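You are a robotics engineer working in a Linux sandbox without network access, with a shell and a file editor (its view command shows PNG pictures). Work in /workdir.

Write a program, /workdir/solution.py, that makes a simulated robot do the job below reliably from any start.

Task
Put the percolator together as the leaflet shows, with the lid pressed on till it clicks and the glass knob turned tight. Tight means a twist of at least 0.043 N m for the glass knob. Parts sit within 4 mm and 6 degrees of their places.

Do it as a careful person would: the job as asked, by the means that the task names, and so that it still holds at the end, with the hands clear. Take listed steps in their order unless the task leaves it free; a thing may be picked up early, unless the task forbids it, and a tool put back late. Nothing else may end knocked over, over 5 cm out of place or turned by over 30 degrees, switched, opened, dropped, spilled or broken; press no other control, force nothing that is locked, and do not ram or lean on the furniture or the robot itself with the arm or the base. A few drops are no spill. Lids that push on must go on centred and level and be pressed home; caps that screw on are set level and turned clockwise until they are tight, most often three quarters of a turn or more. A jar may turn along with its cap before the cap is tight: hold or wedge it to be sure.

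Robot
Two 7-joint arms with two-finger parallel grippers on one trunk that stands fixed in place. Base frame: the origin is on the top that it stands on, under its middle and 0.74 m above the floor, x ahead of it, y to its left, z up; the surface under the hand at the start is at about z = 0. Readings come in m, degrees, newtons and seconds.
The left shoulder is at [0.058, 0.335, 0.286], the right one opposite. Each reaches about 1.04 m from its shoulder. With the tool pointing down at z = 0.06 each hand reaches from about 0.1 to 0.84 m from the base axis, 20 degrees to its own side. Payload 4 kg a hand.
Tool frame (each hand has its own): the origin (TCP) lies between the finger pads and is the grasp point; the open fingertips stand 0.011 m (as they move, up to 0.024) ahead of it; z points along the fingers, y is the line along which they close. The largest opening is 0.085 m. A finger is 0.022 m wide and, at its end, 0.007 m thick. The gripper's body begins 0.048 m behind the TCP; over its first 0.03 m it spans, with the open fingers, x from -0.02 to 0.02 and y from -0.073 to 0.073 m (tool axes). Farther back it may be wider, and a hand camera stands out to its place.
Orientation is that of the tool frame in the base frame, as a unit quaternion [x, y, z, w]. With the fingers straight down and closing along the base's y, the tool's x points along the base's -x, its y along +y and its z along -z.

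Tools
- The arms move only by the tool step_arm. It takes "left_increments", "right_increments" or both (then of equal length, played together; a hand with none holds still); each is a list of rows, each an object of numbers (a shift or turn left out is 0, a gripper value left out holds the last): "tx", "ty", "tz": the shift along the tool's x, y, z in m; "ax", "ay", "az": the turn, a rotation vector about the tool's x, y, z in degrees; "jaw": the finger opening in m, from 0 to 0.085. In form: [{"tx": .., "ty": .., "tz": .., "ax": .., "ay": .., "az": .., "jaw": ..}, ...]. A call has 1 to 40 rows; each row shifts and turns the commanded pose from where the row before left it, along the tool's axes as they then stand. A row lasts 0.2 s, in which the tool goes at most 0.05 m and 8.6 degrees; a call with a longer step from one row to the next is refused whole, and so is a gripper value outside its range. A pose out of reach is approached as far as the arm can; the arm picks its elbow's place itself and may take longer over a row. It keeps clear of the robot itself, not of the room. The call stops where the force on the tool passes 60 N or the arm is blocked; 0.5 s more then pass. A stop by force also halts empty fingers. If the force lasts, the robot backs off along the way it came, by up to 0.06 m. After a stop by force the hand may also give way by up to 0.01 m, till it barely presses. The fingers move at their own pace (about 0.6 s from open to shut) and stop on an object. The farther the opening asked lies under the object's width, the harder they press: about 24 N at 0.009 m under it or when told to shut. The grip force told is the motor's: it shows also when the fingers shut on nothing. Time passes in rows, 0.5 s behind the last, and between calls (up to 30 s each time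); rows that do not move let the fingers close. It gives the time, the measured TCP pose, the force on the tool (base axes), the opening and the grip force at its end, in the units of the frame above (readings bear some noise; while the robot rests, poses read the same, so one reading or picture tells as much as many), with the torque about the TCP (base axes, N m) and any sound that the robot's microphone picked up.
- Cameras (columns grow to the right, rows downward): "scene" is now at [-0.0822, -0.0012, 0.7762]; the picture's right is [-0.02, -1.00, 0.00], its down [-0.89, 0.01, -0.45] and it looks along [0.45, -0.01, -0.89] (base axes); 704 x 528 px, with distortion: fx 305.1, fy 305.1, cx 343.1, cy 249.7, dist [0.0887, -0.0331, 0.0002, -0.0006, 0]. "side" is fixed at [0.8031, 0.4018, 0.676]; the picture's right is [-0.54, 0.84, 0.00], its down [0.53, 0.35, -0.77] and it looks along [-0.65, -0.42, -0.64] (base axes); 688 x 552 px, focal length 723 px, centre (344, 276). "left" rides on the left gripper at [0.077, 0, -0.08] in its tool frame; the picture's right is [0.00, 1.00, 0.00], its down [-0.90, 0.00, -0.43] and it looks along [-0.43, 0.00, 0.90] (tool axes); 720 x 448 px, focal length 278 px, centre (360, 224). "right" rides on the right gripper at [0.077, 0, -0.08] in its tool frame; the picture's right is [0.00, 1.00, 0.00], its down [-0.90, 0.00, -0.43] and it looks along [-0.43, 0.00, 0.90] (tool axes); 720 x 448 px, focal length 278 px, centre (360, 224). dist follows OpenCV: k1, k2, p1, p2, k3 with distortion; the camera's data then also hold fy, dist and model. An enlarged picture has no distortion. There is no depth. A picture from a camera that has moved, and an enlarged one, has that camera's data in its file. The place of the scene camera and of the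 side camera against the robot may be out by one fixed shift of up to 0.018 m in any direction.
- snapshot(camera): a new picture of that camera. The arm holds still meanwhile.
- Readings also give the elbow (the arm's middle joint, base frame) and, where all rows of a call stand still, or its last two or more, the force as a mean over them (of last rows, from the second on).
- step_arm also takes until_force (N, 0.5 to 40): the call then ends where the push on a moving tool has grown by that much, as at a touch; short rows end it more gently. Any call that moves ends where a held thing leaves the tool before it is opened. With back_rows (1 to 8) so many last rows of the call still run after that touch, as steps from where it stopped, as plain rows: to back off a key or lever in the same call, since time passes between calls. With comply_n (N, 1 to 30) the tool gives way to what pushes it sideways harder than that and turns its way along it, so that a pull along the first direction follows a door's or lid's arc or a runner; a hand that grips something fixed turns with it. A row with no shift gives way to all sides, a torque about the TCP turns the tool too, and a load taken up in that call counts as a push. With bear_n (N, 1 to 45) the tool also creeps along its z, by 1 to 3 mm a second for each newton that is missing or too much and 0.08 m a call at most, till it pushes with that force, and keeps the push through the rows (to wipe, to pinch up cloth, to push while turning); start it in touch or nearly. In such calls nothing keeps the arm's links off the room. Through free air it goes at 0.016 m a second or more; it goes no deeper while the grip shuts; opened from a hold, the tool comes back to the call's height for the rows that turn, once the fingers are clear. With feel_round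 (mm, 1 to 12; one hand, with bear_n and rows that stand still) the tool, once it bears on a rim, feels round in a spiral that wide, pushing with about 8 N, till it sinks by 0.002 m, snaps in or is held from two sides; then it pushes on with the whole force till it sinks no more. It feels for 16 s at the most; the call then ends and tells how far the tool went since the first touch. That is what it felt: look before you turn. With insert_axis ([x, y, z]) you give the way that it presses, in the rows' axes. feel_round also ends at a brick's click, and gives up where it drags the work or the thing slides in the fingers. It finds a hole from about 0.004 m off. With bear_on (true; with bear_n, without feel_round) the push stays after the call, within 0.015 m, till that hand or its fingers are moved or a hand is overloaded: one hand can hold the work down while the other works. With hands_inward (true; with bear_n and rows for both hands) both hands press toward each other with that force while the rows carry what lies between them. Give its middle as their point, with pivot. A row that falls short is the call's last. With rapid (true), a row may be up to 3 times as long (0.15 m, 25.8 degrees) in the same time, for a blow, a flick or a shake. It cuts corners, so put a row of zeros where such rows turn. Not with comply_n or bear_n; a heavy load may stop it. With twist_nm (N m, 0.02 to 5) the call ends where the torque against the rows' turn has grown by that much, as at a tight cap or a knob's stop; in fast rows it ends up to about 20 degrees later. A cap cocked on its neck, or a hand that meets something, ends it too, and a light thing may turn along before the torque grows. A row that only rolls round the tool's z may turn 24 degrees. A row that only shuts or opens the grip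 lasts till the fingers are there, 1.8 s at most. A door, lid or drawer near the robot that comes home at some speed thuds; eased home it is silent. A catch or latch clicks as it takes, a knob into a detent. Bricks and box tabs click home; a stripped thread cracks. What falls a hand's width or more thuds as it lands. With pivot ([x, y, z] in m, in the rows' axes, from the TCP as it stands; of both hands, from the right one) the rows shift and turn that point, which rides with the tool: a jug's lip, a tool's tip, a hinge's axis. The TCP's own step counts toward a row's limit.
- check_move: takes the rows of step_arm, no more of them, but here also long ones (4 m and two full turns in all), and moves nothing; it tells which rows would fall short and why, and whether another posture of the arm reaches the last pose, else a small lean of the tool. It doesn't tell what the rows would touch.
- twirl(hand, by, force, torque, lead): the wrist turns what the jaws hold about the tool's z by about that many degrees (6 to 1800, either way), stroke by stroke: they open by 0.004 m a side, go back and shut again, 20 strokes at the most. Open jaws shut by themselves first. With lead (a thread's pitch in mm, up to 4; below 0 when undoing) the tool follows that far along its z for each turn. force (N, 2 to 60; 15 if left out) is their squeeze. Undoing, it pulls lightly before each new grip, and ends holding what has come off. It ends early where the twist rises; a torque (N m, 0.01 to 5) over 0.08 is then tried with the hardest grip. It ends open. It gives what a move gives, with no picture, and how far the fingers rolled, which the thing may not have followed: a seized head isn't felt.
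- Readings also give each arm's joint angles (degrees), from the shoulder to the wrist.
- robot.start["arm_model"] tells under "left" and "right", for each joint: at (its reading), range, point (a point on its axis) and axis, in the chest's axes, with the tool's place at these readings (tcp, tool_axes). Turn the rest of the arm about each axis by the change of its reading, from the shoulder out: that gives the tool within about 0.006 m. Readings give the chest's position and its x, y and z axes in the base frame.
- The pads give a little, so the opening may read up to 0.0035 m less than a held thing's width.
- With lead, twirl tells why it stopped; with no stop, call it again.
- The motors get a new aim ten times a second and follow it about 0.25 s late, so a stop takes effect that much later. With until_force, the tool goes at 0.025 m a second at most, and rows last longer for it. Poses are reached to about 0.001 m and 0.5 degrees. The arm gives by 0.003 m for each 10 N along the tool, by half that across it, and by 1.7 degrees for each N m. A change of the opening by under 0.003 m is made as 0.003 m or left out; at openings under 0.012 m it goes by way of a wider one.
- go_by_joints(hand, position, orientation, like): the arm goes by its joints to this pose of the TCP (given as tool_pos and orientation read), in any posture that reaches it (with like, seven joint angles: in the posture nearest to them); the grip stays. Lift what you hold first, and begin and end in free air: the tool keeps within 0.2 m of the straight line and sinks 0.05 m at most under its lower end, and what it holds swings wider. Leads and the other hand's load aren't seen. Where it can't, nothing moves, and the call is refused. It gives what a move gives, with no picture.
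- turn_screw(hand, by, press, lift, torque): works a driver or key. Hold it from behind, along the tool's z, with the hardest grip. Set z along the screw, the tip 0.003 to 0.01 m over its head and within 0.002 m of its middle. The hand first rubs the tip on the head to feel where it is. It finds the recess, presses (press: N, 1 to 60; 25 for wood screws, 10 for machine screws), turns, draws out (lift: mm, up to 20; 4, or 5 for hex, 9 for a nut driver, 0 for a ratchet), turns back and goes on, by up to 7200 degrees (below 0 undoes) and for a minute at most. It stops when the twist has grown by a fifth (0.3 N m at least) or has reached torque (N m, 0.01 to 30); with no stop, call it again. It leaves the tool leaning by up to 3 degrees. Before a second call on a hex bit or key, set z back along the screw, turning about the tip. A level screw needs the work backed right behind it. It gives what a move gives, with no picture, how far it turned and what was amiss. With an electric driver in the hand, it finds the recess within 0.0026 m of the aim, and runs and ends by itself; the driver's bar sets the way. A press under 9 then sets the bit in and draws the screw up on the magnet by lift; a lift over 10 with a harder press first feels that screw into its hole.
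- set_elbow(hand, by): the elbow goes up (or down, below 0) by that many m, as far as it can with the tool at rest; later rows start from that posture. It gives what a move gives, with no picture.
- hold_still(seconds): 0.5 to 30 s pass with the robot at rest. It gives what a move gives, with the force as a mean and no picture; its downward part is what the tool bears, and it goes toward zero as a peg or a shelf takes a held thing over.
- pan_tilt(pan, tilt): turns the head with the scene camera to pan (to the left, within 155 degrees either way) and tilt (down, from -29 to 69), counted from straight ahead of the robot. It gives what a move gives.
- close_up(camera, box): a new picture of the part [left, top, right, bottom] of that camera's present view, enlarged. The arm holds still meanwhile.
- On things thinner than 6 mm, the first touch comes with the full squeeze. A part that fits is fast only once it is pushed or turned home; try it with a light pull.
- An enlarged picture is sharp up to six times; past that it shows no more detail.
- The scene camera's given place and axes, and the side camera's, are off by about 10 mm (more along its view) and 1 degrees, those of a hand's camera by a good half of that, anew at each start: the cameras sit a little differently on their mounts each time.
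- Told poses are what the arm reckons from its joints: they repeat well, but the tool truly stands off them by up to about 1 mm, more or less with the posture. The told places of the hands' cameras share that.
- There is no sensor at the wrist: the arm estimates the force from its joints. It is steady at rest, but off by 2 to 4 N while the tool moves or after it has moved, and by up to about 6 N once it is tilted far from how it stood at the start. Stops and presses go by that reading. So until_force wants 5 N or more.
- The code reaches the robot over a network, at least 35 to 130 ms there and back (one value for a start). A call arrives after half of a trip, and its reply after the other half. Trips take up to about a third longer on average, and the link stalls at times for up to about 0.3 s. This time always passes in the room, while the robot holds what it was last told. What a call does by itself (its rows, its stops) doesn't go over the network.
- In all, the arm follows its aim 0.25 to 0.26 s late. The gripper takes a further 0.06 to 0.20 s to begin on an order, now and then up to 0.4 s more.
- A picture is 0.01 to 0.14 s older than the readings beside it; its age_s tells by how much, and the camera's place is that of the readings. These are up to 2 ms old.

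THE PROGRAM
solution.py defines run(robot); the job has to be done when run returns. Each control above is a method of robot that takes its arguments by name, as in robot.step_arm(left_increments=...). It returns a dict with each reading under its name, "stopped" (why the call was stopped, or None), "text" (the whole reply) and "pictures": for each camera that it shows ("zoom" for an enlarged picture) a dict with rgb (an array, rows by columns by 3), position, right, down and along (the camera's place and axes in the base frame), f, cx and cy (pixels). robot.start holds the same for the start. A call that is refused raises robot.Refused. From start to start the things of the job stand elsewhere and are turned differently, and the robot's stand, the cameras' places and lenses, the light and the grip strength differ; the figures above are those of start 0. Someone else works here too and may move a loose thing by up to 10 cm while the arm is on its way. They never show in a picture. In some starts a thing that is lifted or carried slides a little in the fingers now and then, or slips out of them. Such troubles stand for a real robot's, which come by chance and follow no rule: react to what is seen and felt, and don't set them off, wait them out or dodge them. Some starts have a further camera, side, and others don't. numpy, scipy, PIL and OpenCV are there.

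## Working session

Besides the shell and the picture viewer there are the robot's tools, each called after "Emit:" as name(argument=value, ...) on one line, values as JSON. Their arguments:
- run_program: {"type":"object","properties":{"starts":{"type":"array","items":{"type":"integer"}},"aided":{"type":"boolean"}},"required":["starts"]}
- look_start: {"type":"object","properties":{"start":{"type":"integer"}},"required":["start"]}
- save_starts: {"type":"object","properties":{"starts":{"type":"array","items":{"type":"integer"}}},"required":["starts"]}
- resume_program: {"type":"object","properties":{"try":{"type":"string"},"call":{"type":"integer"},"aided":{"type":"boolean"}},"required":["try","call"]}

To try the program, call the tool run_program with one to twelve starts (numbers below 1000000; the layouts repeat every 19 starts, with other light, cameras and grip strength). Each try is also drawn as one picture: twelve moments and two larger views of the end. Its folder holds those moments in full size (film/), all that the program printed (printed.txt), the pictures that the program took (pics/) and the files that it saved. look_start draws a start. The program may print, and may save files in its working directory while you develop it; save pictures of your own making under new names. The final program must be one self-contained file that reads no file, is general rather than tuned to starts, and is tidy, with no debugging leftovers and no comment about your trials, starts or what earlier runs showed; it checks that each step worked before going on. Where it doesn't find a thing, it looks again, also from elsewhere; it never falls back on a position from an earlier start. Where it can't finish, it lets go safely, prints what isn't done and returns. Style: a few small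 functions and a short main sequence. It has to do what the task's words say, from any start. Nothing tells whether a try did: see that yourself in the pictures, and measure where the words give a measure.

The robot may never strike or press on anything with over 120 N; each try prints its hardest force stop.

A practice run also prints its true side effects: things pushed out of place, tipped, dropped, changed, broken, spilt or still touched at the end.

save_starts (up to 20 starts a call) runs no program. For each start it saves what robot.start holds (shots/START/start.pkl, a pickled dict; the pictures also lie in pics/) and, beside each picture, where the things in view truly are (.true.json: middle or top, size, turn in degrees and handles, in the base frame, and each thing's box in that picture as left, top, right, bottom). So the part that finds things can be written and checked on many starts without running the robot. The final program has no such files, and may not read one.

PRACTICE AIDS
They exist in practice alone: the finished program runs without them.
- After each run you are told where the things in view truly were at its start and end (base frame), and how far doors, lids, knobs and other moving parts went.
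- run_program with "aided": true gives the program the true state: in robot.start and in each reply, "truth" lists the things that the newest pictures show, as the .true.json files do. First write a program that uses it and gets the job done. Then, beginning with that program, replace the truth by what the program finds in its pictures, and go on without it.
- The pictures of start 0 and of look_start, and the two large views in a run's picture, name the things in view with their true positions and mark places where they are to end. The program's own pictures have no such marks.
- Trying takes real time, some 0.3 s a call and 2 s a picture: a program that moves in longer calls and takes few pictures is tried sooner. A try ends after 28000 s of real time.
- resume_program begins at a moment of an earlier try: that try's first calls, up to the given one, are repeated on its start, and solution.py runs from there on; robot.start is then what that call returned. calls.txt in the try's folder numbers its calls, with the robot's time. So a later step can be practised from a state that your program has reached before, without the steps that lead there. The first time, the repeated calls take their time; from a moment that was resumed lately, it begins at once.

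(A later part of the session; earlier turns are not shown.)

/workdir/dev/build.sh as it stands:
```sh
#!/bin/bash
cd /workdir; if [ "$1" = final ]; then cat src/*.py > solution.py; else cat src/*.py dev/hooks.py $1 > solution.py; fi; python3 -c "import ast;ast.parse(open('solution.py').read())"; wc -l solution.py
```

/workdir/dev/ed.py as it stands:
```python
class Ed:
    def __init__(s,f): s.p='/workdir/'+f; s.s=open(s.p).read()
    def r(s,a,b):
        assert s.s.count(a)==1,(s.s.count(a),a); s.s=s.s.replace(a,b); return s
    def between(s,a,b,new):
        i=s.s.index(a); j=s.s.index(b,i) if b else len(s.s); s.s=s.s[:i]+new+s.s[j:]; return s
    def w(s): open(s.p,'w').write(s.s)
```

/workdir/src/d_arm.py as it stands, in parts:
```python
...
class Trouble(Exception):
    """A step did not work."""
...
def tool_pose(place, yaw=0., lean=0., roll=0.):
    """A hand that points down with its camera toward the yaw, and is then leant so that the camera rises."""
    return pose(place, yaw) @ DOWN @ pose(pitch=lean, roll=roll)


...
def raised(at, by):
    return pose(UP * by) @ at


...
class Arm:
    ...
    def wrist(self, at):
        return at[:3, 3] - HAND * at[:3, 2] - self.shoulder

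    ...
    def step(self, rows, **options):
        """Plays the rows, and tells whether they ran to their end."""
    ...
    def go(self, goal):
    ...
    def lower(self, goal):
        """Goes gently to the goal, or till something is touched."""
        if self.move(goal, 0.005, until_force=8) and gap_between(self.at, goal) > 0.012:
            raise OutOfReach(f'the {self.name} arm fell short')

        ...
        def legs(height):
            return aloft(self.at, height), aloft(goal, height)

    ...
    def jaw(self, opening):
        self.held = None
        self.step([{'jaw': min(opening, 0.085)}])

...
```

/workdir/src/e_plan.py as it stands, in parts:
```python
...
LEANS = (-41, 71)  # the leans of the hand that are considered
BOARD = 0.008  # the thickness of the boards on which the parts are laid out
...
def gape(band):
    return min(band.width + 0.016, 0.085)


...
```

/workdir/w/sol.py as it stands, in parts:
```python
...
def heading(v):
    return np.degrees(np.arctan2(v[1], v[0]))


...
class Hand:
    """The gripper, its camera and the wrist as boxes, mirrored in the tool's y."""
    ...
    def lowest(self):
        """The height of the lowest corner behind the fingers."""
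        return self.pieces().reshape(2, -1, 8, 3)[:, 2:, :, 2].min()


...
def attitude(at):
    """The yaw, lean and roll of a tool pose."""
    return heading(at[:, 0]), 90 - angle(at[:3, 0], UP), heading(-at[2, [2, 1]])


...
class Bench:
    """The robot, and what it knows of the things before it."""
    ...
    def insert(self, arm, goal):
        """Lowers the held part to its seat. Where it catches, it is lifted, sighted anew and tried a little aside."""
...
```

```bash
cd /workdir && python3 - <<'EOF'
import sys; sys.path.insert(0,'/workdir/dev')
from ed import Ed
Ed('src/e_plan.py').r('''            if tilts[0] < tilt < tilts[1] and abs(attitude(rest)[2]) < 3 and Hand(rest, gape(band)).lowest() > BOARD:
''','''            _, lean, roll = attitude(rest)
            if tilts[0] < tilt < tilts[1] and LEANS[0] < lean < LEANS[1] and abs(roll) < 3:
''').w()
EOF
for f in runs/0{18,19,22,23}_*/dev.txt; do grep -H -B2 -A1 -E "left the (tool|fingers)" $f | grep -v -E '^--|ELBOW|## put' | cut -c1-170; done; dev/build.sh
```

```text
runs/018_start1/dev.txt- choose[55] right grasp [-15.0, -0.0, 1.0] goal [304.0, -16.0, 104.0] [90.0, 0.0, -0.0] pot True
runs/018_start1/dev.txt- grip[56] filter m0.82 [204.9, 314.0, 6.7] t0.5 err[-1.0, 0.0, -1.3] tt0 w 0.0211 off [-0.1, -1.0, -0.4]
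runs/018_start1/dev.txt:   [144] NOTE ['stopped in row 4 (right hand): the held thing left the tool; the commanded pose is now the']
runs/018_start1/dev.txt:the filter left the fingers
runs/018_start1/dev.txt- choose[85] right grasp [-2.0, -5.0, -0.0] goal [306.0, -18.0, 164.0] [60.0, 0.0, -0.0] pot True
runs/018_start1/dev.txt- grip[86] lid m0.94 [391.3, -346.1, 6.4] t8.3 err[-0.7, -0.1, 0.3] tt8 w 0.0304 off [-0.2, 0.6, 0.5]
runs/018_start1/dev.txt:   [231] NOTE ['heard: thud', 'stopped in row 7 (right hand): the held thing left the tool; the commanded pose is now the']
runs/018_start1/dev.txt:the lid left the fingers
runs/018_start4/dev.txt- choose[46] left grasp [-33.0, 0.0, -0.0] goal [303.0, -40.0, 115.0] [-60.0, 0.0, -0.0] pot True
runs/018_start4/dev.txt- grip[47] basket m0.82 [300.5, 189.2, 8.4] t0.2 err[-0.5, 0.3, 0.4] tt0 w 0.0136 off [0.0, 0.3, -0.3]
runs/018_start4/dev.txt:   [114] NOTE ['stopped in row 5 (left hand): the held thing left the tool; the commanded pose is now the ']
runs/018_start4/dev.txt:the basket left the fingers
runs/019_start0/dev.txt- grip[58] filter m0.84 [213.0, 329.6, 8.5] t0.2 err[0.0, 0.6, 0.5] tt0 w 0.0221 off [-0.4, 0.4, 0.2]
runs/019_start0/dev.txt-the right arm fell short
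runs/019_start0/dev.txt:   [162] NOTE ['heard: thud', 'stopped in row 3 (right hand): the held thing left the tool; the commanded pose is now the']
runs/019_start0/dev.txt:the filter left the fingers
runs/019_start2/dev.txt- choose[76] right grasp [25.0, 0.0, 0.0] goal [273.0, 102.0, 165.0] [60.0, 0.0, -0.0] pot True
runs/019_start2/dev.txt- grip[77] lid m0.89 [389.2, -221.6, 7.4] t0.1 err[0.2, 0.4, -0.6] tt0 w 0.0297 off [0.1, -0.8, -0.0]
runs/019_start2/dev.txt:   [214] NOTE ['stopped in row 5 (right hand): the held thing left the tool; the commanded pose is now the']
runs/019_start2/dev.txt:the lid left the fingers
runs/019_start7/dev.txt- choose[72] left grasp [-80.0, 5.0, 3.0] goal [354.0, 7.0, 165.0] [-60.0, 0.0, -0.0] pot True
runs/019_start7/dev.txt- grip[73] lid m0.83 [201.4, -152.1, 5.6] t5.9 err[-0.6, 1.0, 0.5] tt6 w 0.03 off [-0.1, -0.4, 0.5]
runs/019_start7/dev.txt:   [202] NOTE ['stopped in row 5 (left hand): the held thing left the tool; the commanded pose is now the ']
runs/019_start7/dev.txt:the lid left the fingers
runs/022_start11/dev.txt-   [89] NOTE ['stopped in row 4 (left hand): the force on the tool changed by as much as was asked; the c']
runs/022_start11/dev.txt- grip[38] spring m0.43 [373.9, 116.0, 7.7] t0.0 err[-1.1, -0.0, -0.4] tt0 w 0.0144 off [0.5, 0.1, 4.2]
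runs/022_start11/dev.txt:   [92] NOTE ['heard: thud', 'stopped in row 5 (left hand): the held thing left the tool; the commanded pose is now the ']
runs/022_start11/dev.txt:the spring left the fingers
runs/022_start5/dev.txt- choose[37] left grasp [-15.0, -0.0, -0.0] goal [351.0, 52.0, 107.0] [-90.0, 0.0, -0.0] pot True band 0
runs/022_start5/dev.txt- grip[38] spring m0.53 [328.5, 205.4, 7.7] t0.0 err[-1.5, 0.4, -0.5] tt0 w 0.0144 off [0.3, 0.3, -0.1]
runs/022_start5/dev.txt:   [92] NOTE ['heard: thud', 'stopped in row 7 (left hand): the held thing left the tool; the commanded pose is now the ']
runs/022_start5/dev.txt:the spring left the fingers
runs/023_start6/dev.txt- choose[59] right grasp [54.0, 0.0, 0.0] goal [492.0, 76.0, 115.0] [30.0, 0.0, -0.0] pot True band 0
runs/023_start6/dev.txt- grip[60] basket m0.78 [309.1, -54.4, 8.5] t0.3 err[0.0, -1.3, 0.5] tt0 w 0.0137 off [0.0, -0.0, -0.1]
runs/023_start6/dev.txt:   [145] NOTE ['stopped in row 5 (right hand): the held thing left the tool; the commanded pose is now the']
runs/023_start6/dev.txt:the basket left the fingers
1445 solution.py
```

Emit:
run_program(starts=[48,55,41,42,43,44,45,46,47,49,50,51], aided=true)

```text
start 48: the simulator could not run this start; take another

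start 55: the program ran to its end; ended at 705 s after 365 calls; force stops 0; side effects: none; picture: runs/024_start55/film.png
truly, at the start (base frame, m): percolator pot middle [0.379, 0.046, 0.065], turned -173.0 degrees; pump stem middle [0.348, 0.356, 0.079], turned -77.0 degrees; basket spring middle [0.379, 0.151, 0.009], turned -57.0 degrees; coffee basket middle [0.297, 0.22, 0.033], turned -70.0 degrees; filter disc middle [0.255, 0.363, 0.016], turned -88.0 degrees; spreader plate middle [0.261, -0.164, 0.015], turned 86.0 degrees; percolator lid middle [0.443, -0.289, 0.021], turned -88.0 degrees; glass knob middle [0.239, -0.319, 0.024], turned 41.0 degrees; percolator parts board middle [0.312, 0.303, 0.01], turned -88.0 degrees; percolator leaflet middle [0.616, 0.046, 0.133], turned -88.0 degrees; percolator lid board middle [0.308, -0.226, 0.004], turned -87.0 degrees
truly, at the end (base frame, m): percolator pot middle [0.384, 0.054, 0.065], turned 173.0 degrees; pump stem middle [0.4, 0.051, 0.075], turned -122.0 degrees; basket spring middle [0.401, 0.051, 0.057], turned -149.0 degrees; coffee basket middle [0.4, 0.051, 0.091], turned -64.0 degrees; filter disc middle [0.4, 0.051, 0.078], turned -120.0 degrees; spreader plate middle [0.4, 0.051, 0.123], turned 104.0 degrees; percolator lid middle [0.401, 0.052, 0.136], turned -47.0 degrees; glass knob middle [0.401, 0.052, 0.158], turned 54.0 degrees; percolator parts board middle [0.312, 0.303, 0.01], turned -88.0 degrees; percolator lid board middle [0.308, -0.226, 0.004], turned -87.0 degrees
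The percolator is together.

start 41: the program ran to its end; ended at 706 s after 370 calls; force stops 0; side effects: none; picture: runs/024_start41/film.png
truly, at the start (base frame, m): percolator pot middle [0.215, 0.022, 0.065], turned -1.0 degrees; pump stem middle [0.34, 0.262, 0.079], turned -1.0 degrees; basket spring middle [0.245, 0.256, 0.017], turned -14.0 degrees; coffee basket middle [0.205, 0.185, 0.033], turned -90.0 degrees; filter disc middle [0.254, 0.327, 0.016], turned -6.0 degrees; spreader plate middle [0.272, -0.112, 0.007], turned -75.0 degrees; percolator lid middle [0.357, -0.376, 0.022], turned 161.0 degrees; glass knob middle [0.197, -0.366, 0.024], turned -147.0 degrees; percolator leaflet middle [0.53, -0.067, 0.133], turned -88.0 degrees; percolator parts board middle [0.26, 0.245, 0.01], turned -90.0 degrees; percolator lid board middle [0.287, -0.286, 0.004], turned -90.0 degrees
truly, at the end (base frame, m): percolator pot middle [0.214, 0.021, 0.065], turned -17.0 degrees; pump stem middle [0.198, 0.026, 0.075], turned -98.0 degrees; basket spring middle [0.198, 0.026, 0.057], turned -92.0 degrees; coffee basket middle [0.198, 0.026, 0.091], turned -178.0 degrees; filter disc middle [0.199, 0.026, 0.078], turned -46.0 degrees; spreader plate middle [0.198, 0.026, 0.123], turned -39.0 degrees; percolator lid middle [0.198, 0.026, 0.135], turned -153.0 degrees; glass knob middle [0.198, 0.026, 0.157], turned -90.0 degrees; percolator lid board middle [0.287, -0.285, 0.004], turned -90.0 degrees; water bottle middle [0.1, 0.71, 0.167], turned 90.0 degrees; percolator parts board middle [0.26, 0.245, 0.01], turned -90.0 degrees
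The percolator is together.

start 42: the program ran to its end; ended at 626 s after 362 calls; force stops 0; side effects: none; picture: runs/024_start42/film.png
truly, at the start (base frame, m): percolator pot middle [0.296, -0.025, 0.065], turned 118.0 degrees; pump stem middle [0.382, 0.313, 0.079], turned -104.0 degrees; basket spring middle [0.32, 0.29, 0.017], turned -78.0 degrees; coffee basket middle [0.301, 0.189, 0.033], turned -76.0 degrees; filter disc middle [0.413, 0.18, 0.016], turned 7.0 degrees; spreader plate middle [0.248, -0.227, 0.015], turned -88.0 degrees; percolator lid middle [0.388, -0.369, 0.022], turned 59.0 degrees; glass knob middle [0.242, -0.357, 0.024], turned -88.0 degrees; percolator leaflet middle [0.59, -0.053, 0.133], turned -85.0 degrees; percolator lid board middle [0.309, -0.284, 0.004], turned -88.0 degrees; percolator parts board middle [0.31, 0.273, 0.01], turned -86.0 degrees
truly, at the end (base frame, m): percolator pot middle [0.304, -0.02, 0.065], turned 102.0 degrees; pump stem middle [0.307, -0.038, 0.075], turned -176.0 degrees; basket spring middle [0.307, -0.037, 0.057], turned 167.0 degrees; coffee basket middle [0.306, -0.038, 0.091], turned -119.0 degrees; filter disc middle [0.307, -0.039, 0.078], turned -54.0 degrees; spreader plate middle [0.306, -0.038, 0.123], turned -87.0 degrees; percolator lid middle [0.307, -0.037, 0.135], turned 108.0 degrees; glass knob middle [0.307, -0.037, 0.157], turned -44.0 degrees; percolator lid board middle [0.309, -0.284, 0.004], turned -88.0 degrees; percolator parts board middle [0.31, 0.273, 0.01], turned -86.0 degrees
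The percolator is together.

start 43: the program ran to its end; ended at 712 s after 367 calls; force stops 0; side effects: none; picture: runs/024_start43/film.png
truly, at the start (base frame, m): percolator pot middle [0.349, 0.035, 0.065], turned -97.0 degrees; pump stem middle [0.366, 0.277, 0.079], turned 76.0 degrees; basket spring middle [0.33, 0.205, 0.017], turned -44.0 degrees; coffee basket middle [0.261, 0.22, 0.033], turned -92.0 degrees; filter disc middle [0.265, 0.342, 0.016], turned -92.0 degrees; spreader plate middle [0.283, -0.142, 0.015], turned 50.0 degrees; percolator lid middle [0.305, -0.361, 0.021], turned 132.0 degrees; glass knob middle [0.424, -0.183, 0.024], turned -169.0 degrees; percolator parts board middle [0.318, 0.279, 0.01], turned -92.0 degrees; percolator leaflet middle [0.622, -0.005, 0.133], turned -90.0 degrees; percolator lid board middle [0.31, -0.225, 0.004], turned -90.0 degrees
truly, at the end (base frame, m): percolator pot middle [0.344, 0.04, 0.065], turned -114.0 degrees; pump stem middle [0.351, 0.056, 0.075], turned 34.0 degrees; basket spring middle [0.351, 0.056, 0.057], turned -146.0 degrees; coffee basket middle [0.351, 0.056, 0.091], turned -119.0 degrees; filter disc middle [0.351, 0.056, 0.078], turned -165.0 degrees; spreader plate middle [0.351, 0.056, 0.123], turned 70.0 degrees; percolator lid middle [0.351, 0.056, 0.136], turned -170.0 degrees; glass knob middle [0.351, 0.056, 0.158], turned -155.0 degrees; percolator parts board middle [0.318, 0.279, 0.01], turned -92.0 degrees; percolator lid board middle [0.31, -0.225, 0.004], turned -90.0 degrees
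The percolator is together.

start 44: the simulator could not run this start; take another

start 45: the program ran to its end; ended at 700 s after 393 calls; force stops 0; side effects: none; picture: runs/024_start45/film.png
truly, at the start (base frame, m): percolator pot middle [0.352, -0.01, 0.065], turned -97.0 degrees; pump stem middle [0.373, 0.307, 0.079], turned -90.0 degrees; basket spring middle [0.361, 0.246, 0.017], turned 167.0 degrees; coffee basket middle [0.296, 0.159, 0.033], turned -18.0 degrees; filter disc middle [0.256, 0.308, 0.016], turned -90.0 degrees; spreader plate middle [0.371, -0.186, 0.015], turned -4.0 degrees; percolator lid middle [0.201, -0.152, 0.019], turned 91.0 degrees; glass knob middle [0.215, -0.317, 0.024], turned -166.0 degrees; percolator parts board middle [0.311, 0.247, 0.01], turned -90.0 degrees; percolator leaflet middle [0.587, 0.062, 0.133], turned -100.0 degrees; percolator lid board middle [0.31, -0.275, 0.004], turned -90.0 degrees
truly, at the end (base frame, m): percolator pot middle [0.351, -0.01, 0.065], turned -115.0 degrees; pump stem middle [0.359, 0.005, 0.075], turned -161.0 degrees; basket spring middle [0.359, 0.005, 0.057], turned 87.0 degrees; coffee basket middle [0.359, 0.004, 0.091], turned -113.0 degrees; filter disc middle [0.36, 0.004, 0.078], turned 163.0 degrees; spreader plate middle [0.359, 0.004, 0.123], turned 20.0 degrees; percolator lid middle [0.359, 0.006, 0.135], turned 86.0 degrees; glass knob middle [0.359, 0.006, 0.157], turned -124.0 degrees; percolator lid board middle [0.31, -0.275, 0.004], turned -90.0 degrees; percolator parts board middle [0.311, 0.247, 0.01], turned -90.0 degrees
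the right arm fell short
The percolator is together.

start 46: the program did not end by itself; ended at 85 s after 52 calls; force stops 0; side effects: none; picture: runs/024_start46/film.png
truly, at the start (base frame, m): percolator pot middle [0.305, -0.03, 0.065], turned -166.0 degrees; pump stem middle [0.41, 0.235, 0.079], turned 137.0 degrees; basket spring middle [0.418, 0.158, 0.017], turned -102.0 degrees; coffee basket middle [0.281, 0.145, 0.033], turned 94.0 degrees; filter disc middle [0.271, 0.31, 0.016], turned -96.0 degrees; spreader plate middle [0.263, -0.186, 0.015], turned -7.0 degrees; percolator lid middle [0.438, -0.37, 0.02], turned 93.0 degrees; glass knob middle [0.296, -0.326, 0.024], turned 99.0 degrees; percolator parts board middle [0.32, 0.243, 0.01], turned -96.0 degrees; percolator leaflet middle [0.621, 0.014, 0.133], turned -90.0 degrees; percolator lid board middle [0.32, -0.275, 0.004], turned -79.0 degrees
truly, at the end (base frame, m): percolator pot middle [0.305, -0.03, 0.065], turned -166.0 degrees; pump stem middle [0.41, 0.235, 0.079], turned 137.0 degrees; basket spring middle [0.418, 0.158, 0.017], turned -102.0 degrees; coffee basket middle [0.281, 0.145, 0.033], turned 94.0 degrees; filter disc middle [0.271, 0.31, 0.016], turned -96.0 degrees; spreader plate middle [0.263, -0.186, 0.015], turned -7.0 degrees; percolator lid middle [0.438, -0.37, 0.02], turned 93.0 degrees; glass knob middle [0.296, -0.326, 0.024], turned 99.0 degrees; percolator lid board middle [0.32, -0.275, 0.004], turned -79.0 degrees; percolator parts board middle [0.32, 0.243, 0.01], turned -96.0 degrees

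start 47: the simulator could not run this start; take another

start 49: the simulator could not run this start; take another

start 50: the program ran to its end; ended at 689 s after 381 calls; force stops 0; side effects: none; picture: runs/024_start50/film.png
truly, at the start (base frame, m): percolator pot middle [0.339, -0.017, 0.065], turned -107.0 degrees; pump stem middle [0.367, 0.277, 0.079], turned -97.0 degrees; basket spring middle [0.305, 0.314, 0.017], turned 2.0 degrees; coffee basket middle [0.264, 0.181, 0.033], turned -100.0 degrees; filter disc middle [0.225, 0.295, 0.016], turned -88.0 degrees; spreader plate middle [0.308, -0.206, 0.015], turned -100.0 degrees; percolator lid middle [0.391, -0.35, 0.021], turned -28.0 degrees; glass knob middle [0.253, -0.4, 0.024], turned 98.0 degrees; percolator leaflet middle [0.545, -0.009, 0.133], turned -93.0 degrees; percolator parts board middle [0.282, 0.235, 0.01], turned -88.0 degrees; percolator lid board middle [0.266, -0.281, 0.004], turned -93.0 degrees
truly, at the end (base frame, m): percolator pot middle [0.341, -0.01, 0.065], turned -124.0 degrees; pump stem middle [0.35, 0.004, 0.075], turned -167.0 degrees; basket spring middle [0.35, 0.004, 0.057], turned -109.0 degrees; coffee basket middle [0.35, 0.003, 0.091], turned -134.0 degrees; filter disc middle [0.351, 0.004, 0.078], turned -135.0 degrees; spreader plate middle [0.35, 0.004, 0.123], turned -91.0 degrees; percolator lid middle [0.35, 0.005, 0.136], turned 25.0 degrees; glass knob middle [0.35, 0.005, 0.158], turned 154.0 degrees; percolator lid board middle [0.266, -0.281, 0.004], turned -93.0 degrees; percolator parts board middle [0.282, 0.235, 0.01], turned -88.0 degrees
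The percolator is together.

start 51: the program ran to its end; ended at 680 s after 378 calls; force stops 0; side effects: none; picture: runs/024_start51/film.png
truly, at the start (base frame, m): percolator pot middle [0.31, -0.036, 0.065], turned 17.0 degrees; pump stem middle [0.322, 0.132, 0.079], turned 146.0 degrees; basket spring middle [0.265, 0.235, 0.017], turned 16.0 degrees; coffee basket middle [0.201, 0.134, 0.033], turned 45.0 degrees; filter disc middle [0.203, 0.293, 0.016], turned -89.0 degrees; spreader plate middle [0.229, -0.228, 0.015], turned -23.0 degrees; percolator lid middle [0.376, -0.377, 0.02], turned -20.0 degrees; glass knob middle [0.19, -0.384, 0.024], turned 38.0 degrees; percolator leaflet middle [0.558, 0.023, 0.133], turned -89.0 degrees; percolator lid board middle [0.26, -0.275, 0.004], turned -90.0 degrees; percolator parts board middle [0.259, 0.231, 0.01], turned -89.0 degrees
truly, at the end (base frame, m): percolator pot middle [0.313, -0.038, 0.065], turned 0.0 degrees; pump stem middle [0.297, -0.037, 0.075], turned 100.0 degrees; basket spring middle [0.296, -0.037, 0.057], turned -74.0 degrees; coffee basket middle [0.297, -0.036, 0.091], turned -14.0 degrees; filter disc middle [0.297, -0.036, 0.078], turned -59.0 degrees; spreader plate middle [0.297, -0.036, 0.123], turned -25.0 degrees; percolator lid middle [0.296, -0.038, 0.135], turned 9.0 degrees; glass knob middle [0.296, -0.038, 0.157], turned 95.0 degrees; percolator lid board middle [0.26, -0.275, 0.004], turned -90.0 degrees; water bottle middle [0.1, 0.71, 0.167], turned 90.0 degrees; percolator parts board middle [0.259, 0.231, 0.01], turned -89.0 degrees
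the right arm fell short
The percolator is together.
```

```bash
cd /workdir; ls -la runs/024_start46 runs/024_start48 runs/024_start44 2>&1 | head -50; cat runs/024_start46/printed.txt; tail -5 runs/024_start46/calls.txt; cat runs/024_start46/dev.txt | cut -c1-200; free -m; df -h /workdir | tail -1; du -sh runs; cat /sys/fs/cgroup/memory.max /sys/fs/cgroup/memory.events 2>/dev/null
```

```text
runs/024_start44:
total 96
drwxr-xr-x  4 agent agent  4096 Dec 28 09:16 .
drwxr-xr-x 79 agent agent  4096 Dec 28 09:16 ..
drwxr-xr-x  2 agent agent  4096 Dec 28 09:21 .link
-rw-r--r--  1 agent agent   564 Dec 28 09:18 dev.txt
drwxr-xr-x  2 agent agent  4096 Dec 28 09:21 pics
-rw-r--r--  1 agent agent     0 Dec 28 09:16 printed.txt
-rw-r--r--  1 agent agent 75035 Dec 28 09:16 solution.py

runs/024_start46:
total 1632
drwxr-xr-x  4 agent agent    4096 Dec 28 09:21 .
drwxr-xr-x 79 agent agent    4096 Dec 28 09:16 ..
-rw-r--r--  1 agent agent     980 Jan  1  1970 calls.txt
-rw-r--r--  1 agent agent     561 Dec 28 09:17 dev.txt
drwxr-xr-x  2 agent agent    4096 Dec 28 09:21 film
-rw-r--r--  1 agent agent 1566806 Jan  1  1970 film.png
drwxr-xr-x  2 agent agent    4096 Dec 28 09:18 pics
-rw-r--r--  1 agent agent       0 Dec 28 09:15 printed.txt
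-rw-r--r--  1 agent agent   75035 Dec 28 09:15 solution.py

runs/024_start48:
total 96
drwxr-xr-x  4 agent agent  4096 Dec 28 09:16 .
drwxr-xr-x 79 agent agent  4096 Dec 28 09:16 ..
drwxr-xr-x  2 agent agent  4096 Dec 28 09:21 .link
-rw-r--r--  1 agent agent   563 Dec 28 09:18 dev.txt
drwxr-xr-x  2 agent agent  4096 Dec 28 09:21 pics
-rw-r--r--  1 agent agent     0 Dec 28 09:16 printed.txt
-rw-r--r--  1 agent agent 75035 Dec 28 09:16 solution.py
48 84.3 s close_up
49 84.5 s close_up
50 84.6 s close_up
51 84.8 s close_up
52 85.0 s close_up
## prepare () call 0 t 0 pic 0
   [4] UNWIND left [-76.2, -2.1, -49.1, 96.2, -1.5, 85.1, 27.2] [-23.0, -2.4, 1.3, 97.2, -0.1, 85.2, 24.4]
 survey[7] 
      leaflet m0.99 [612.3, 15.1, -5.0] t0.7
      pot m0.00 [315.9, -24.0, -4.4] t0.0 err[-6.1, 1.8, -4.9] tt0
      fittings m0.79 [315.9, -24.0, -4.4] t0.0
 calibrate[13] left [4.2, -5.7, -1.6] [-0.2, 0.14, 0.21] res 0.2 pot m0.00 [321.8, -24.2, 0.0] t0.0 err[-0.1, 1.6, -0.5] tt0
 calibrate[19] right [-1.6, -0.4, -0.4] [-0.1, 0.18, -0.45] res 1.9 pot m0.00 [322.1, -24.8, 0.0] t0.0 err[0.1, 1.0, -0.5] tt0
               total        used        free      shared  buff/cache   available
Mem:            3984         369        3379          13         466        3614
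Swap:              0           0           0
/dev/vda        252G  5.7G   76G   7% /
3.9G	runs
```

```bash
cd /workdir && for s in 45 51; do grep -B6 -A3 "fell short" runs/024_start$s/dev.txt | cut -c1-230; echo; done
```

```text
   [149] SHORT right  arm can: row 3 (row 3: joint 4 at its end (1 is at the shoulder); short by 0.029 m and 0.0 degrees)
   [150] SHORT right  arm can: row 1 (row 1: joint 4 at its end (1 is at the shoulder); short by 0.032 m and 0.0 degrees)
   [151] SHORT right  arm can: row 1 (row 1: joint 4 at its end (1 is at the shoulder); short by 0.031 m and 0.0 degrees)
   [152] SHORT right  arm can: row 1 (row 1: joint 4 at its end (1 is at the shoulder); short by 0.032 m and 0.0 degrees)
   [153] SHORT right  arm can: row 1 (row 1: joint 4 at its end (1 is at the shoulder); short by 0.031 m and 0.0 degrees)
   [154] SHORT right  arm can: row 1 (row 1: joint 4 at its end (1 is at the shoulder); short by 0.028 m and 0.0 degrees)
the right arm fell short
   [155] SHORT right  arm can: row 1 (row 1: joint 4 at its end (1 is at the shoulder); short by 0.027 m and 0.0 degrees)
   [156] SHORT right  arm can: row 1 (row 1: joint 4 at its end (1 is at the shoulder); short by 0.026 m and 0.0 degrees)
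   [157] SHORT right  arm can: row 1 (row 1: joint 4 at its end (1 is at the shoulder); short by 0.025 m and 0.0 degrees)

 choose[53] right grasp [113.0, 13.0, -0.0] goal [291.0, -42.0, 123.0] [30.0, 10.0, -0.0] into pot band 0
 inspect[55] filter m0.87 [202.7, 292.0, 7.6] t0.3 err[-0.3, -1.0, -0.4] tt0
 choose[55] right grasp [-18.0, -10.0, 0.0] goal [296.0, -39.0, 127.0] [30.0, -10.0, -0.0] into pot band 0
   [147] SHORT right  arm can: row 12 (row 12: joint 4, 6 at its end (1 is at the shoulder); short by 0.0 m and 3.0 degrees)
   [148] SHORT right  arm can: row 1 (row 1: joint 4, 6 at its end (1 is at the shoulder); short by 0.0 m and 5.0 degrees)
   [149] SHORT right  arm can: row 1 (row 1: joint 4, 6 at its end (1 is at the shoulder); short by 0.0 m and 5.0 degrees)
the right arm fell short
## put_in ('filter',) call 150 t 295 pic 56
 choose[55] left grasp [-18.0, -30.0, 0.0] goal [300.0, -40.0, 132.0] [0.0, -30.0, -0.0] into pot band 0
 inspect[57] filter m0.87 [201.8, 292.7, 7.3] t0.5 err[-1.1, -0.4, -0.7] tt0
```

```bash
cd /workdir && python3 - <<'EOF'
import sys; sys.path.insert(0,'/workdir/dev')
from ed import Ed
Ed('src/b_vision.py').r('''        if key not in self.fields:
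''','''        if key not in self.fields:
            if len(self.fields) > 1:
                del self.fields[next(iter(self.fields))]
''').w()
EOF
OMP_NUM_THREADS=1 python3 /tmp/m.py; grep -B7 -A22 "\[149\] SHORT" runs/024_start45/dev.txt | cut -c1-200
```

```text
base 91
log 121 ['right', 'scene', 'scene', 'scene', 'scene', 'scene', 'scene', 'scene', 'scene', 'left']
views 160 [32, 35] [0, 0, 0, 0, 0, 0]
leaflet 250 [99, 115] [2, 2, 0, 2, 2, 2]
basket 3.6s 273 [112, 135] [2, 2, 2, 2, 2, 2]
lid 3.4s 275 [114, 139] [2, 2, 2, 2, 2, 2]
filter 2.6s 275 [115, 133] [2, 2, 2, 2, 2, 2]
spreader 3.2s 275 [117, 138] [2, 2, 2, 2, 2, 2]
stem 3.5s 278 [118, 143] [2, 2, 2, 2, 2, 2]
knob 9.9s 303 [118, 167] [2, 2, 2, 2, 2, 2]
spring 5.9s 303 [120, 169] [2, 2, 2, 2, 2, 2]
 in_place[53] ok rel [0.8, -1.3, 1.3] ev [0.8, 0.89] basket m0.82 [354.3, 6.8, 67.3] t0.1 err[-0.7, 0.8, 1.3] tt0
## put_in ('filter',) call 137 t 258 pic 54
 choose[53] left grasp [-12.0, -20.0, -0.0] goal [354.0, 3.0, 125.0] [-90.0, -20.0, -0.0] into pot band 0
 inspect[55] filter m0.87 [254.2, 308.7, 7.7] t0.5 err[-1.8, 0.6, -0.3] tt0
   [144] UNWIND left [21.6, -4.7, 42.2, 98.2, 3.4, 85.3, 19.9] [-18.5, -2.6, 5.2, 97.5, 0.5, 85.1, 23.4]
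 choose[55] right grasp [152.0, 0.0, -0.0] goal [354.0, 8.0, 126.0] [60.0, 0.0, -0.0] into pot band 0
 inspect[57] filter m0.88 [255.4, 308.3, 7.5] t0.4 err[-0.6, 0.2, -0.5] tt0
   [149] SHORT right  arm can: row 3 (row 3: joint 4 at its end (1 is at the shoulder); short by 0.029 m and 0.0 degrees)
   [150] SHORT right  arm can: row 1 (row 1: joint 4 at its end (1 is at the shoulder); short by 0.032 m and 0.0 degrees)
   [151] SHORT right  arm can: row 1 (row 1: joint 4 at its end (1 is at the shoulder); short by 0.031 m and 0.0 degrees)
   [152] SHORT right  arm can: row 1 (row 1: joint 4 at its end (1 is at the shoulder); short by 0.032 m and 0.0 degrees)
   [153] SHORT right  arm can: row 1 (row 1: joint 4 at its end (1 is at the shoulder); short by 0.031 m and 0.0 degrees)
   [154] SHORT right  arm can: row 1 (row 1: joint 4 at its end (1 is at the shoulder); short by 0.028 m and 0.0 degrees)
the right arm fell short
   [155] SHORT right  arm can: row 1 (row 1: joint 4 at its end (1 is at the shoulder); short by 0.027 m and 0.0 degrees)
   [156] SHORT right  arm can: row 1 (row 1: joint 4 at its end (1 is at the shoulder); short by 0.026 m and 0.0 degrees)
   [157] SHORT right  arm can: row 1 (row 1: joint 4 at its end (1 is at the shoulder); short by 0.025 m and 0.0 degrees)
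   [158] SHORT right  arm can: row 1 (row 1: joint 4 at its end (1 is at the shoulder); short by 0.019 m and 0.0 degrees)
   [159] SHORT right  arm can: row 1 (row 1: joint 4 at its end (1 is at the shoulder); short by 0.018 m and 0.0 degrees)
   [160] SHORT right  arm can: row 1 (row 1: joint 4 at its end (1 is at the shoulder); short by 0.017 m and 1.0 degrees)
   [161] UNWIND right [67.4, 60.4, -29.8, 4.1, 17.9, 112.9, 77.6] [-16.3, -2.7, 7.7, 97.5, 0.2, 85.0, 24.0]
## put_in ('filter',) call 161 t 304 pic 58
 choose[57] left grasp [-5.0, -20.0, 0.0] goal [354.0, 3.0, 125.0] [-90.0, -20.0, -0.0] into pot band 0
 inspect[59] filter m0.87 [254.3, 308.5, 7.8] t0.5 err[-1.7, 0.5, -0.2] tt0
 choose[59] right grasp [147.0, 0.0, -0.0] goal [354.0, 8.0, 126.0] [60.0, 0.0, -0.0] into pot band 0
 inspect[61] filter m0.88 [255.5, 308.1, 7.3] t0.4 err[-0.5, 0.0, -0.7] tt0
 choose[61] right grasp [149.0, 0.0, -0.0] goal [354.0, 8.0, 126.0] [60.0, 0.0, -0.0] into pot band 0
 grip[62] filter m0.85 [255.4, 308.5, 8.6] t0.4 err[-0.6, 0.5, 0.6] tt0 w 0.022 off [-0.9, 0.4, 0.6]
 check_grip[64] shift [0.3, 0.1, -0.1] turn 0.4 filter m0.77 [325.8, -37.7, 171.4] t0.6 err[-0.1, 0.3, 0.4] tt0
 sight[64] [354.1, 6.5, 146.0] rel pot [0.5, -1.1] m0.66 err[-0.6, 0.2, -0.5] tt0
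```

```bash
cd /workdir && python3 - <<'EOF'
import sys; sys.path.insert(0,'/workdir/dev')
from ed import Ed
Ed('src/d_arm.py').r('''            heights = np.arange(np.clip(goal[2, 3], CRUISE, 0.3), 0.45, 0.04)
''','''            least, *higher = np.arange(np.clip(goal[2, 3], CRUISE, 0.3), 0.45, 0.04)
            heights = [least] + [z for z in higher if all(norm(self.wrist(at)) < REACH for at in legs(z))]
''').r('''0.27 < span < 0.715 or''','''0.27 < span < REACH or''').r('''200 * max(0, 0.3 - span, span - 0.68)''','''300 * max(0, 0.3 - span, span - 0.67)''').r('''CRUISE = 0.22 ''','''REACH = 0.71  # from the shoulder to the wrist
CRUISE = 0.22 ''').w()
EOF
cat > dev/sabotage.py <<'EOF'


# ==== practice only: let go of parts while tilted, to exercise the recovery ====
import os as _os
_start=int(_os.getcwd().split('start')[-1]) if 'start' in _os.getcwd() else 0
_rng=np.random.default_rng(_start)
_todo=[{'stem':(0.03,35),'filter':(0.14,60)},{'spring':(0.1,20),'basket':(0.07,65)},{'stem':(0.1,15),'knob':(0.1,40)},{'spring':(0.15,0),'basket':(0.14,40),'spreader':(0.15,0),'knob':(0.15,0)}][_start%4]
_pick=Bench.pick
def _p(s,name,aims):
    plan=_pick(s,name,aims)
    if plan and name in _todo:
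        up,lean=_todo.pop(name); arm=plan.arm
        arm.go(raised(arm.at,max(up,0.16)))
        goal=tool_pose(arm.at[:3,3]+[0.05,0,0],heading(arm.at[:3,3]-arm.shoulder),lean)
        with suppress(OutOfReach):
            arm.go(goal); arm.lower(raised(goal,up-max(up,0.16)))
        arm.jaw(0.085); arm.step([{}]*5); arm.tried=[]
        raise Trouble(f'TEST: dropped the {name}')
    return plan
Bench.pick=_p
EOF
dev/build.sh dev/sabotage.py; rm -rf runs/0{0,1}*/pics runs/02[0-4]*/pics; du -sh runs
```

```text
1469 solution.py
1.2G	runs
```

Emit:
run_program(starts=[60,61,62,59,64,65,66,71], aided=true)

```text
start 60: the program ran to its end; ended at 717 s after 445 calls; force stops 0; side effects: none; picture: runs/025_start60/film.png
truly, at the start (base frame, m): percolator pot middle [0.215, 0.022, 0.065], turned -1.0 degrees; pump stem middle [0.34, 0.262, 0.079], turned -1.0 degrees; basket spring middle [0.245, 0.256, 0.017], turned -14.0 degrees; coffee basket middle [0.205, 0.185, 0.033], turned -90.0 degrees; filter disc middle [0.254, 0.327, 0.016], turned -6.0 degrees; spreader plate middle [0.272, -0.112, 0.007], turned -75.0 degrees; percolator lid middle [0.357, -0.376, 0.022], turned 161.0 degrees; glass knob middle [0.197, -0.366, 0.024], turned -147.0 degrees; percolator leaflet middle [0.53, -0.067, 0.133], turned -88.0 degrees; percolator parts board middle [0.26, 0.245, 0.01], turned -90.0 degrees; percolator lid board middle [0.287, -0.286, 0.004], turned -90.0 degrees
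truly, at the end (base frame, m): percolator pot middle [0.214, 0.021, 0.065], turned -14.0 degrees; pump stem middle [0.199, 0.024, 0.075], turned -89.0 degrees; coffee basket middle [0.199, 0.024, 0.091], turned -111.0 degrees; filter disc middle [0.199, 0.024, 0.078], turned -51.0 degrees; spreader plate middle [0.199, 0.024, 0.123], turned -29.0 degrees; percolator lid middle [0.198, 0.025, 0.135], turned -148.0 degrees; glass knob middle [0.198, 0.025, 0.157], turned -87.0 degrees; lid middle [0.1, 0.71, 0.27], turned 90.0 degrees; percolator lid board middle [0.287, -0.286, 0.004], turned -90.0 degrees; water bottle middle [0.1, 0.71, 0.167], turned 90.0 degrees; percolator parts board middle [0.26, 0.245, 0.01], turned -90.0 degrees
TEST: dropped the stem
TEST: dropped the filter
The percolator is together.

start 61: the program ran to its end; ended at 988 s after 395 calls; force stops 0; side effects: none; picture: runs/025_start61/film.png
truly, at the start (base frame, m): percolator pot middle [0.296, -0.025, 0.065], turned 118.0 degrees; pump stem middle [0.382, 0.313, 0.079], turned -104.0 degrees; basket spring middle [0.32, 0.29, 0.017], turned -78.0 degrees; coffee basket middle [0.301, 0.189, 0.033], turned -76.0 degrees; filter disc middle [0.413, 0.18, 0.016], turned 7.0 degrees; spreader plate middle [0.248, -0.227, 0.015], turned -88.0 degrees; percolator lid middle [0.388, -0.369, 0.022], turned 59.0 degrees; glass knob middle [0.242, -0.357, 0.024], turned -88.0 degrees; percolator leaflet middle [0.59, -0.053, 0.133], turned -85.0 degrees; percolator parts board middle [0.31, 0.273, 0.01], turned -86.0 degrees; percolator lid board middle [0.309, -0.284, 0.004], turned -88.0 degrees
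truly, at the end (base frame, m): percolator pot middle [0.296, -0.025, 0.065], turned 118.0 degrees; pump stem middle [0.304, -0.039, 0.075], turned -163.0 degrees; basket spring middle [0.304, -0.039, 0.057], turned -173.0 degrees; coffee basket middle [0.459, -0.058, 0.043], turned -52.0 degrees; filter disc middle [0.413, 0.18, 0.016], turned 7.0 degrees; spreader plate middle [0.248, -0.227, 0.015], turned -88.0 degrees; percolator lid middle [0.388, -0.369, 0.022], turned 59.0 degrees; glass knob middle [0.242, -0.357, 0.024], turned -88.0 degrees; percolator lid board middle [0.309, -0.284, 0.004], turned -88.0 degrees; percolator parts board middle [0.31, 0.273, 0.01], turned -86.0 degrees
TEST: dropped the spring
TEST: dropped the basket
no hand can take the basket as it lies
no hand can take the basket as it lies
no hand can take the basket as it lies
no hand can take the basket as it lies
no hand can take the basket as it lies
no hand can take the basket as it lies
no hand can take the basket as it lies
no hand can take the basket as it lies
no hand can take the basket as it lies
no hand can take the basket as it lies
no hand can take the basket as it lies
Not done: put in the basket, put in the filter, put in the spreader, put in the lid, press the lid home, put in the knob, turn the knob tight

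start 62: the program ran to its end; ended at 963 s after 344 calls; force stops 0; side effects: none; picture: runs/025_start62/film.png
truly, at the start (base frame, m): percolator pot middle [0.349, 0.035, 0.065], turned -97.0 degrees; pump stem middle [0.366, 0.277, 0.079], turned 76.0 degrees; basket spring middle [0.33, 0.205, 0.017], turned -44.0 degrees; coffee basket middle [0.261, 0.22, 0.033], turned -92.0 degrees; filter disc middle [0.265, 0.342, 0.016], turned -92.0 degrees; spreader plate middle [0.283, -0.142, 0.015], turned 50.0 degrees; percolator lid middle [0.305, -0.361, 0.021], turned 132.0 degrees; glass knob middle [0.424, -0.183, 0.024], turned -169.0 degrees; percolator leaflet middle [0.622, -0.005, 0.133], turned -90.0 degrees; percolator lid board middle [0.31, -0.225, 0.004], turned -90.0 degrees; percolator parts board middle [0.318, 0.279, 0.01], turned -92.0 degrees
truly, at the end (base frame, m): percolator pot middle [0.349, 0.035, 0.065], turned -97.0 degrees; pump stem middle [0.581, 0.247, 0.016], turned 82.0 degrees; basket spring middle [0.33, 0.205, 0.017], turned -44.0 degrees; coffee basket middle [0.261, 0.22, 0.033], turned -92.0 degrees; filter disc middle [0.265, 0.342, 0.016], turned -92.0 degrees; spreader plate middle [0.283, -0.142, 0.015], turned 50.0 degrees; percolator lid middle [0.305, -0.361, 0.021], turned 132.0 degrees; glass knob middle [0.424, -0.183, 0.024], turned -169.0 degrees; percolator parts board middle [0.318, 0.279, 0.01], turned -92.0 degrees; percolator lid board middle [0.31, -0.225, 0.004], turned -90.0 degrees
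TEST: dropped the stem
the stem is not where it was seen
no hand can take the stem as it lies
the stem has moved
the stem is not where it was seen
no hand can take the stem as it lies
the stem is not where it was seen
the stem is not where it was seen
the stem has moved
the stem is not where it was seen
the stem is not where it was seen
the stem is not where it was seen
Not done: put in the stem, put in the spring, put in the basket, put in the filter, put in the spreader, put in the lid, press the lid home, put in the knob, turn the knob tight

start 59: the program ran to its end; ended at 432 s after 267 calls; force stops 0; side effects: none; picture: runs/025_start59/film.png
truly, at the start (base frame, m): percolator pot middle [0.257, 0.104, 0.065], turned 174.0 degrees; pump stem middle [0.42, 0.413, 0.079], turned -7.0 degrees; basket spring middle [0.42, 0.243, 0.017], turned 94.0 degrees; coffee basket middle [0.255, 0.285, 0.033], turned -90.0 degrees; filter disc middle [0.275, 0.414, 0.016], turned -25.0 degrees; spreader plate middle [0.367, -0.061, 0.015], turned -100.0 degrees; percolator lid middle [0.389, -0.222, 0.022], turned 69.0 degrees; glass knob middle [0.258, -0.223, 0.024], turned 171.0 degrees; percolator leaflet middle [0.608, 0.035, 0.133], turned -88.0 degrees; percolator lid board middle [0.306, -0.148, 0.004], turned -103.0 degrees; percolator parts board middle [0.31, 0.345, 0.01], turned -90.0 degrees
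truly, at the end (base frame, m): percolator pot middle [0.257, 0.104, 0.065], turned 174.0 degrees; pump stem middle [0.273, 0.102, 0.075], turned -86.0 degrees; basket spring middle [0.273, 0.102, 0.057], turned 39.0 degrees; coffee basket middle [0.467, 0.203, 0.029], turned -98.0 degrees; filter disc middle [0.275, 0.414, 0.016], turned -25.0 degrees; spreader plate middle [0.367, -0.061, 0.015], turned -100.0 degrees; percolator lid middle [0.389, -0.222, 0.022], turned 69.0 degrees; glass knob middle [0.258, -0.223, 0.024], turned 171.0 degrees; percolator parts board middle [0.31, 0.345, 0.01], turned -90.0 degrees
TEST: dropped the spring
TEST: dropped the basket
the right arm fell short
the right arm fell short
the right arm fell short
the right arm fell short
the right arm fell short
the right arm fell short
the right arm fell short
the right arm fell short
the right arm fell short
the right arm fell short
the right arm fell short
Not done: put in the basket, put in the filter, put in the spreader, put in the lid, press the lid home, put in the knob, turn the knob tight

start 64: the program ran to its end; ended at 686 s after 448 calls; force stops 0; side effects: none; picture: runs/025_start64/film.png
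truly, at the start (base frame, m): percolator pot middle [0.352, -0.01, 0.065], turned -97.0 degrees; pump stem middle [0.373, 0.307, 0.079], turned -90.0 degrees; basket spring middle [0.361, 0.246, 0.017], turned 167.0 degrees; coffee basket middle [0.296, 0.159, 0.033], turned -18.0 degrees; filter disc middle [0.256, 0.308, 0.016], turned -90.0 degrees; spreader plate middle [0.371, -0.186, 0.015], turned -4.0 degrees; percolator lid middle [0.201, -0.152, 0.019], turned 91.0 degrees; glass knob middle [0.215, -0.317, 0.024], turned -166.0 degrees; percolator parts board middle [0.311, 0.247, 0.01], turned -90.0 degrees; percolator leaflet middle [0.587, 0.062, 0.133], turned -100.0 degrees; percolator lid board middle [0.31, -0.275, 0.004], turned -90.0 degrees
truly, at the end (base frame, m): percolator pot middle [0.347, -0.01, 0.065], turned -116.0 degrees; pump stem middle [0.355, 0.005, 0.075], turned -163.0 degrees; basket spring middle [0.354, 0.005, 0.057], turned 87.0 degrees; coffee basket middle [0.355, 0.005, 0.091], turned -109.0 degrees; filter disc middle [0.355, 0.005, 0.078], turned 173.0 degrees; spreader plate middle [0.355, 0.005, 0.123], turned 13.0 degrees; percolator lid middle [0.355, 0.005, 0.135], turned 87.0 degrees; glass knob middle [0.355, 0.005, 0.157], turned -141.0 degrees; water bottle middle [0.15, 0.71, 0.167], turned 90.0 degrees; percolator lid board middle [0.31, -0.275, 0.004], turned -90.0 degrees; percolator parts board middle [0.311, 0.247, 0.01], turned -90.0 degrees
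TEST: dropped the stem
TEST: dropped the filter
The percolator is together.

start 65: the program ran to its end; ended at 1034 s after 428 calls; force stops 0; side effects: none; picture: runs/025_start65/film.png
truly, at the start (base frame, m): percolator pot middle [0.305, -0.03, 0.065], turned -166.0 degrees; pump stem middle [0.41, 0.235, 0.079], turned 137.0 degrees; basket spring middle [0.418, 0.158, 0.017], turned -102.0 degrees; coffee basket middle [0.281, 0.145, 0.033], turned 94.0 degrees; filter disc middle [0.271, 0.31, 0.016], turned -96.0 degrees; spreader plate middle [0.263, -0.186, 0.015], turned -7.0 degrees; percolator lid middle [0.438, -0.37, 0.02], turned 93.0 degrees; glass knob middle [0.296, -0.326, 0.024], turned 99.0 degrees; percolator leaflet middle [0.621, 0.014, 0.133], turned -90.0 degrees; percolator lid board middle [0.32, -0.275, 0.004], turned -79.0 degrees; percolator parts board middle [0.32, 0.243, 0.01], turned -96.0 degrees
truly, at the end (base frame, m): percolator pot middle [0.305, -0.03, 0.065], turned -166.0 degrees; pump stem middle [0.322, -0.027, 0.075], turned 94.0 degrees; basket spring middle [0.322, -0.027, 0.057], turned -110.0 degrees; coffee basket middle [0.36, 0.049, 0.043], turned -17.0 degrees; filter disc middle [0.271, 0.31, 0.016], turned -96.0 degrees; spreader plate middle [0.263, -0.186, 0.015], turned -7.0 degrees; percolator lid middle [0.438, -0.37, 0.02], turned 93.0 degrees; glass knob middle [0.296, -0.326, 0.024], turned 99.0 degrees; percolator lid board middle [0.32, -0.275, 0.004], turned -79.0 degrees; percolator parts board middle [0.32, 0.243, 0.01], turned -96.0 degrees
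TEST: dropped the spring
TEST: dropped the basket
the basket is not where it was seen
no hand can take the basket as it lies
no hand can take the basket as it lies
no hand can take the basket as it lies
no hand can take the basket as it lies
no hand can take the basket as it lies
no hand can take the basket as it lies
no hand can take the basket as it lies
no hand can take the basket as it lies
no hand can take the basket as it lies
no hand can take the basket as it lies
Not done: put in the basket, put in the filter, put in the spreader, put in the lid, press the lid home, put in the knob, turn the knob tight

start 66: the program ran to its end; ended at 1370 s after 461 calls; force stops 0; side effects: none; picture: runs/025_start66/film.png
truly, at the start (base frame, m): percolator pot middle [0.343, -0.025, 0.065], turned 81.0 degrees; pump stem middle [0.374, 0.269, 0.079], turned 127.0 degrees; basket spring middle [0.305, 0.125, 0.017], turned -16.0 degrees; coffee basket middle [0.224, 0.17, 0.033], turned -135.0 degrees; filter disc middle [0.223, 0.302, 0.016], turned 148.0 degrees; spreader plate middle [0.31, -0.21, 0.015], turned -9.0 degrees; percolator lid middle [0.143, -0.166, 0.019], turned 147.0 degrees; glass knob middle [0.176, -0.314, 0.024], turned 114.0 degrees; percolator leaflet middle [0.559, -0.012, 0.133], turned -92.0 degrees; percolator parts board middle [0.263, 0.251, 0.01], turned -93.0 degrees
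truly, at the end (base frame, m): percolator pot middle [0.343, -0.025, 0.065], turned 81.0 degrees; pump stem middle [0.558, 0.236, 0.016], turned 62.0 degrees; basket spring middle [0.305, 0.125, 0.017], turned -16.0 degrees; coffee basket middle [0.224, 0.17, 0.033], turned -135.0 degrees; filter disc middle [0.223, 0.302, 0.016], turned 148.0 degrees; spreader plate middle [0.31, -0.21, 0.015], turned -9.0 degrees; percolator lid middle [0.143, -0.166, 0.019], turned 147.0 degrees; glass knob middle [0.176, -0.314, 0.024], turned 114.0 degrees; percolator lid board middle [0.257, -0.281, 0.004], turned -92.0 degrees; water bottle middle [0.1, 0.71, 0.167], turned 90.0 degrees; percolator parts board middle [0.263, 0.251, 0.01], turned -93.0 degrees
TEST: dropped the stem
no hand can take the stem as it lies
the stem is not where it was seen
the stem is not where it was seen
the stem is not where it was seen
the stem is nowhere to be seen
the stem is not where it was seen
the stem is not where it was seen
the stem is not where it was seen
the stem is not where it was seen
the stem is nowhere to be seen
the stem has moved
Not done: put in the stem, put in the spring, put in the basket, put in the filter, put in the spreader, put in the lid, press the lid home, put in the knob, turn the knob tight

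start 71: the program ran to its end; ended at 1277 s after 692 calls; force stops 0; side effects: none; picture: runs/025_start71/film.png
truly, at the start (base frame, m): percolator pot middle [0.338, -0.093, 0.065], turned -16.0 degrees; pump stem middle [0.294, 0.044, 0.071], turned -90.0 degrees; basket spring middle [0.356, 0.278, 0.017], turned 26.0 degrees; coffee basket middle [0.397, 0.189, 0.033], turned 2.0 degrees; filter disc middle [0.281, 0.21, 0.016], turned -68.0 degrees; spreader plate middle [0.293, -0.259, 0.015], turned 3.0 degrees; percolator lid middle [0.404, -0.407, 0.022], turned 108.0 degrees; glass knob middle [0.279, -0.379, 0.024], turned 1.0 degrees; percolator leaflet middle [0.596, -0.13, 0.133], turned -87.0 degrees; percolator parts board middle [0.327, 0.207, 0.01], turned -92.0 degrees; percolator lid board middle [0.314, -0.34, 0.004], turned -89.0 degrees
truly, at the end (base frame, m): percolator pot middle [0.337, -0.096, 0.065], turned -33.0 degrees; pump stem middle [0.323, -0.087, 0.075], turned -134.0 degrees; basket spring middle [0.324, -0.087, 0.057], turned 137.0 degrees; coffee basket middle [0.323, -0.088, 0.091], turned -38.0 degrees; filter disc middle [0.323, -0.088, 0.078], turned -158.0 degrees; spreader plate middle [0.324, -0.088, 0.123], turned -34.0 degrees; percolator lid middle [0.323, -0.087, 0.135], turned 99.0 degrees; glass knob middle [0.323, -0.087, 0.157], turned -1.0 degrees; percolator lid board middle [0.314, -0.34, 0.004], turned -89.0 degrees; percolator parts board middle [0.326, 0.206, 0.01], turned -92.0 degrees
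the fingers missed the spring
TEST: dropped the spring
the spring left the fingers
TEST: dropped the basket
the basket left the fingers
TEST: dropped the spreader
TEST: dropped the knob
The percolator is together.
```

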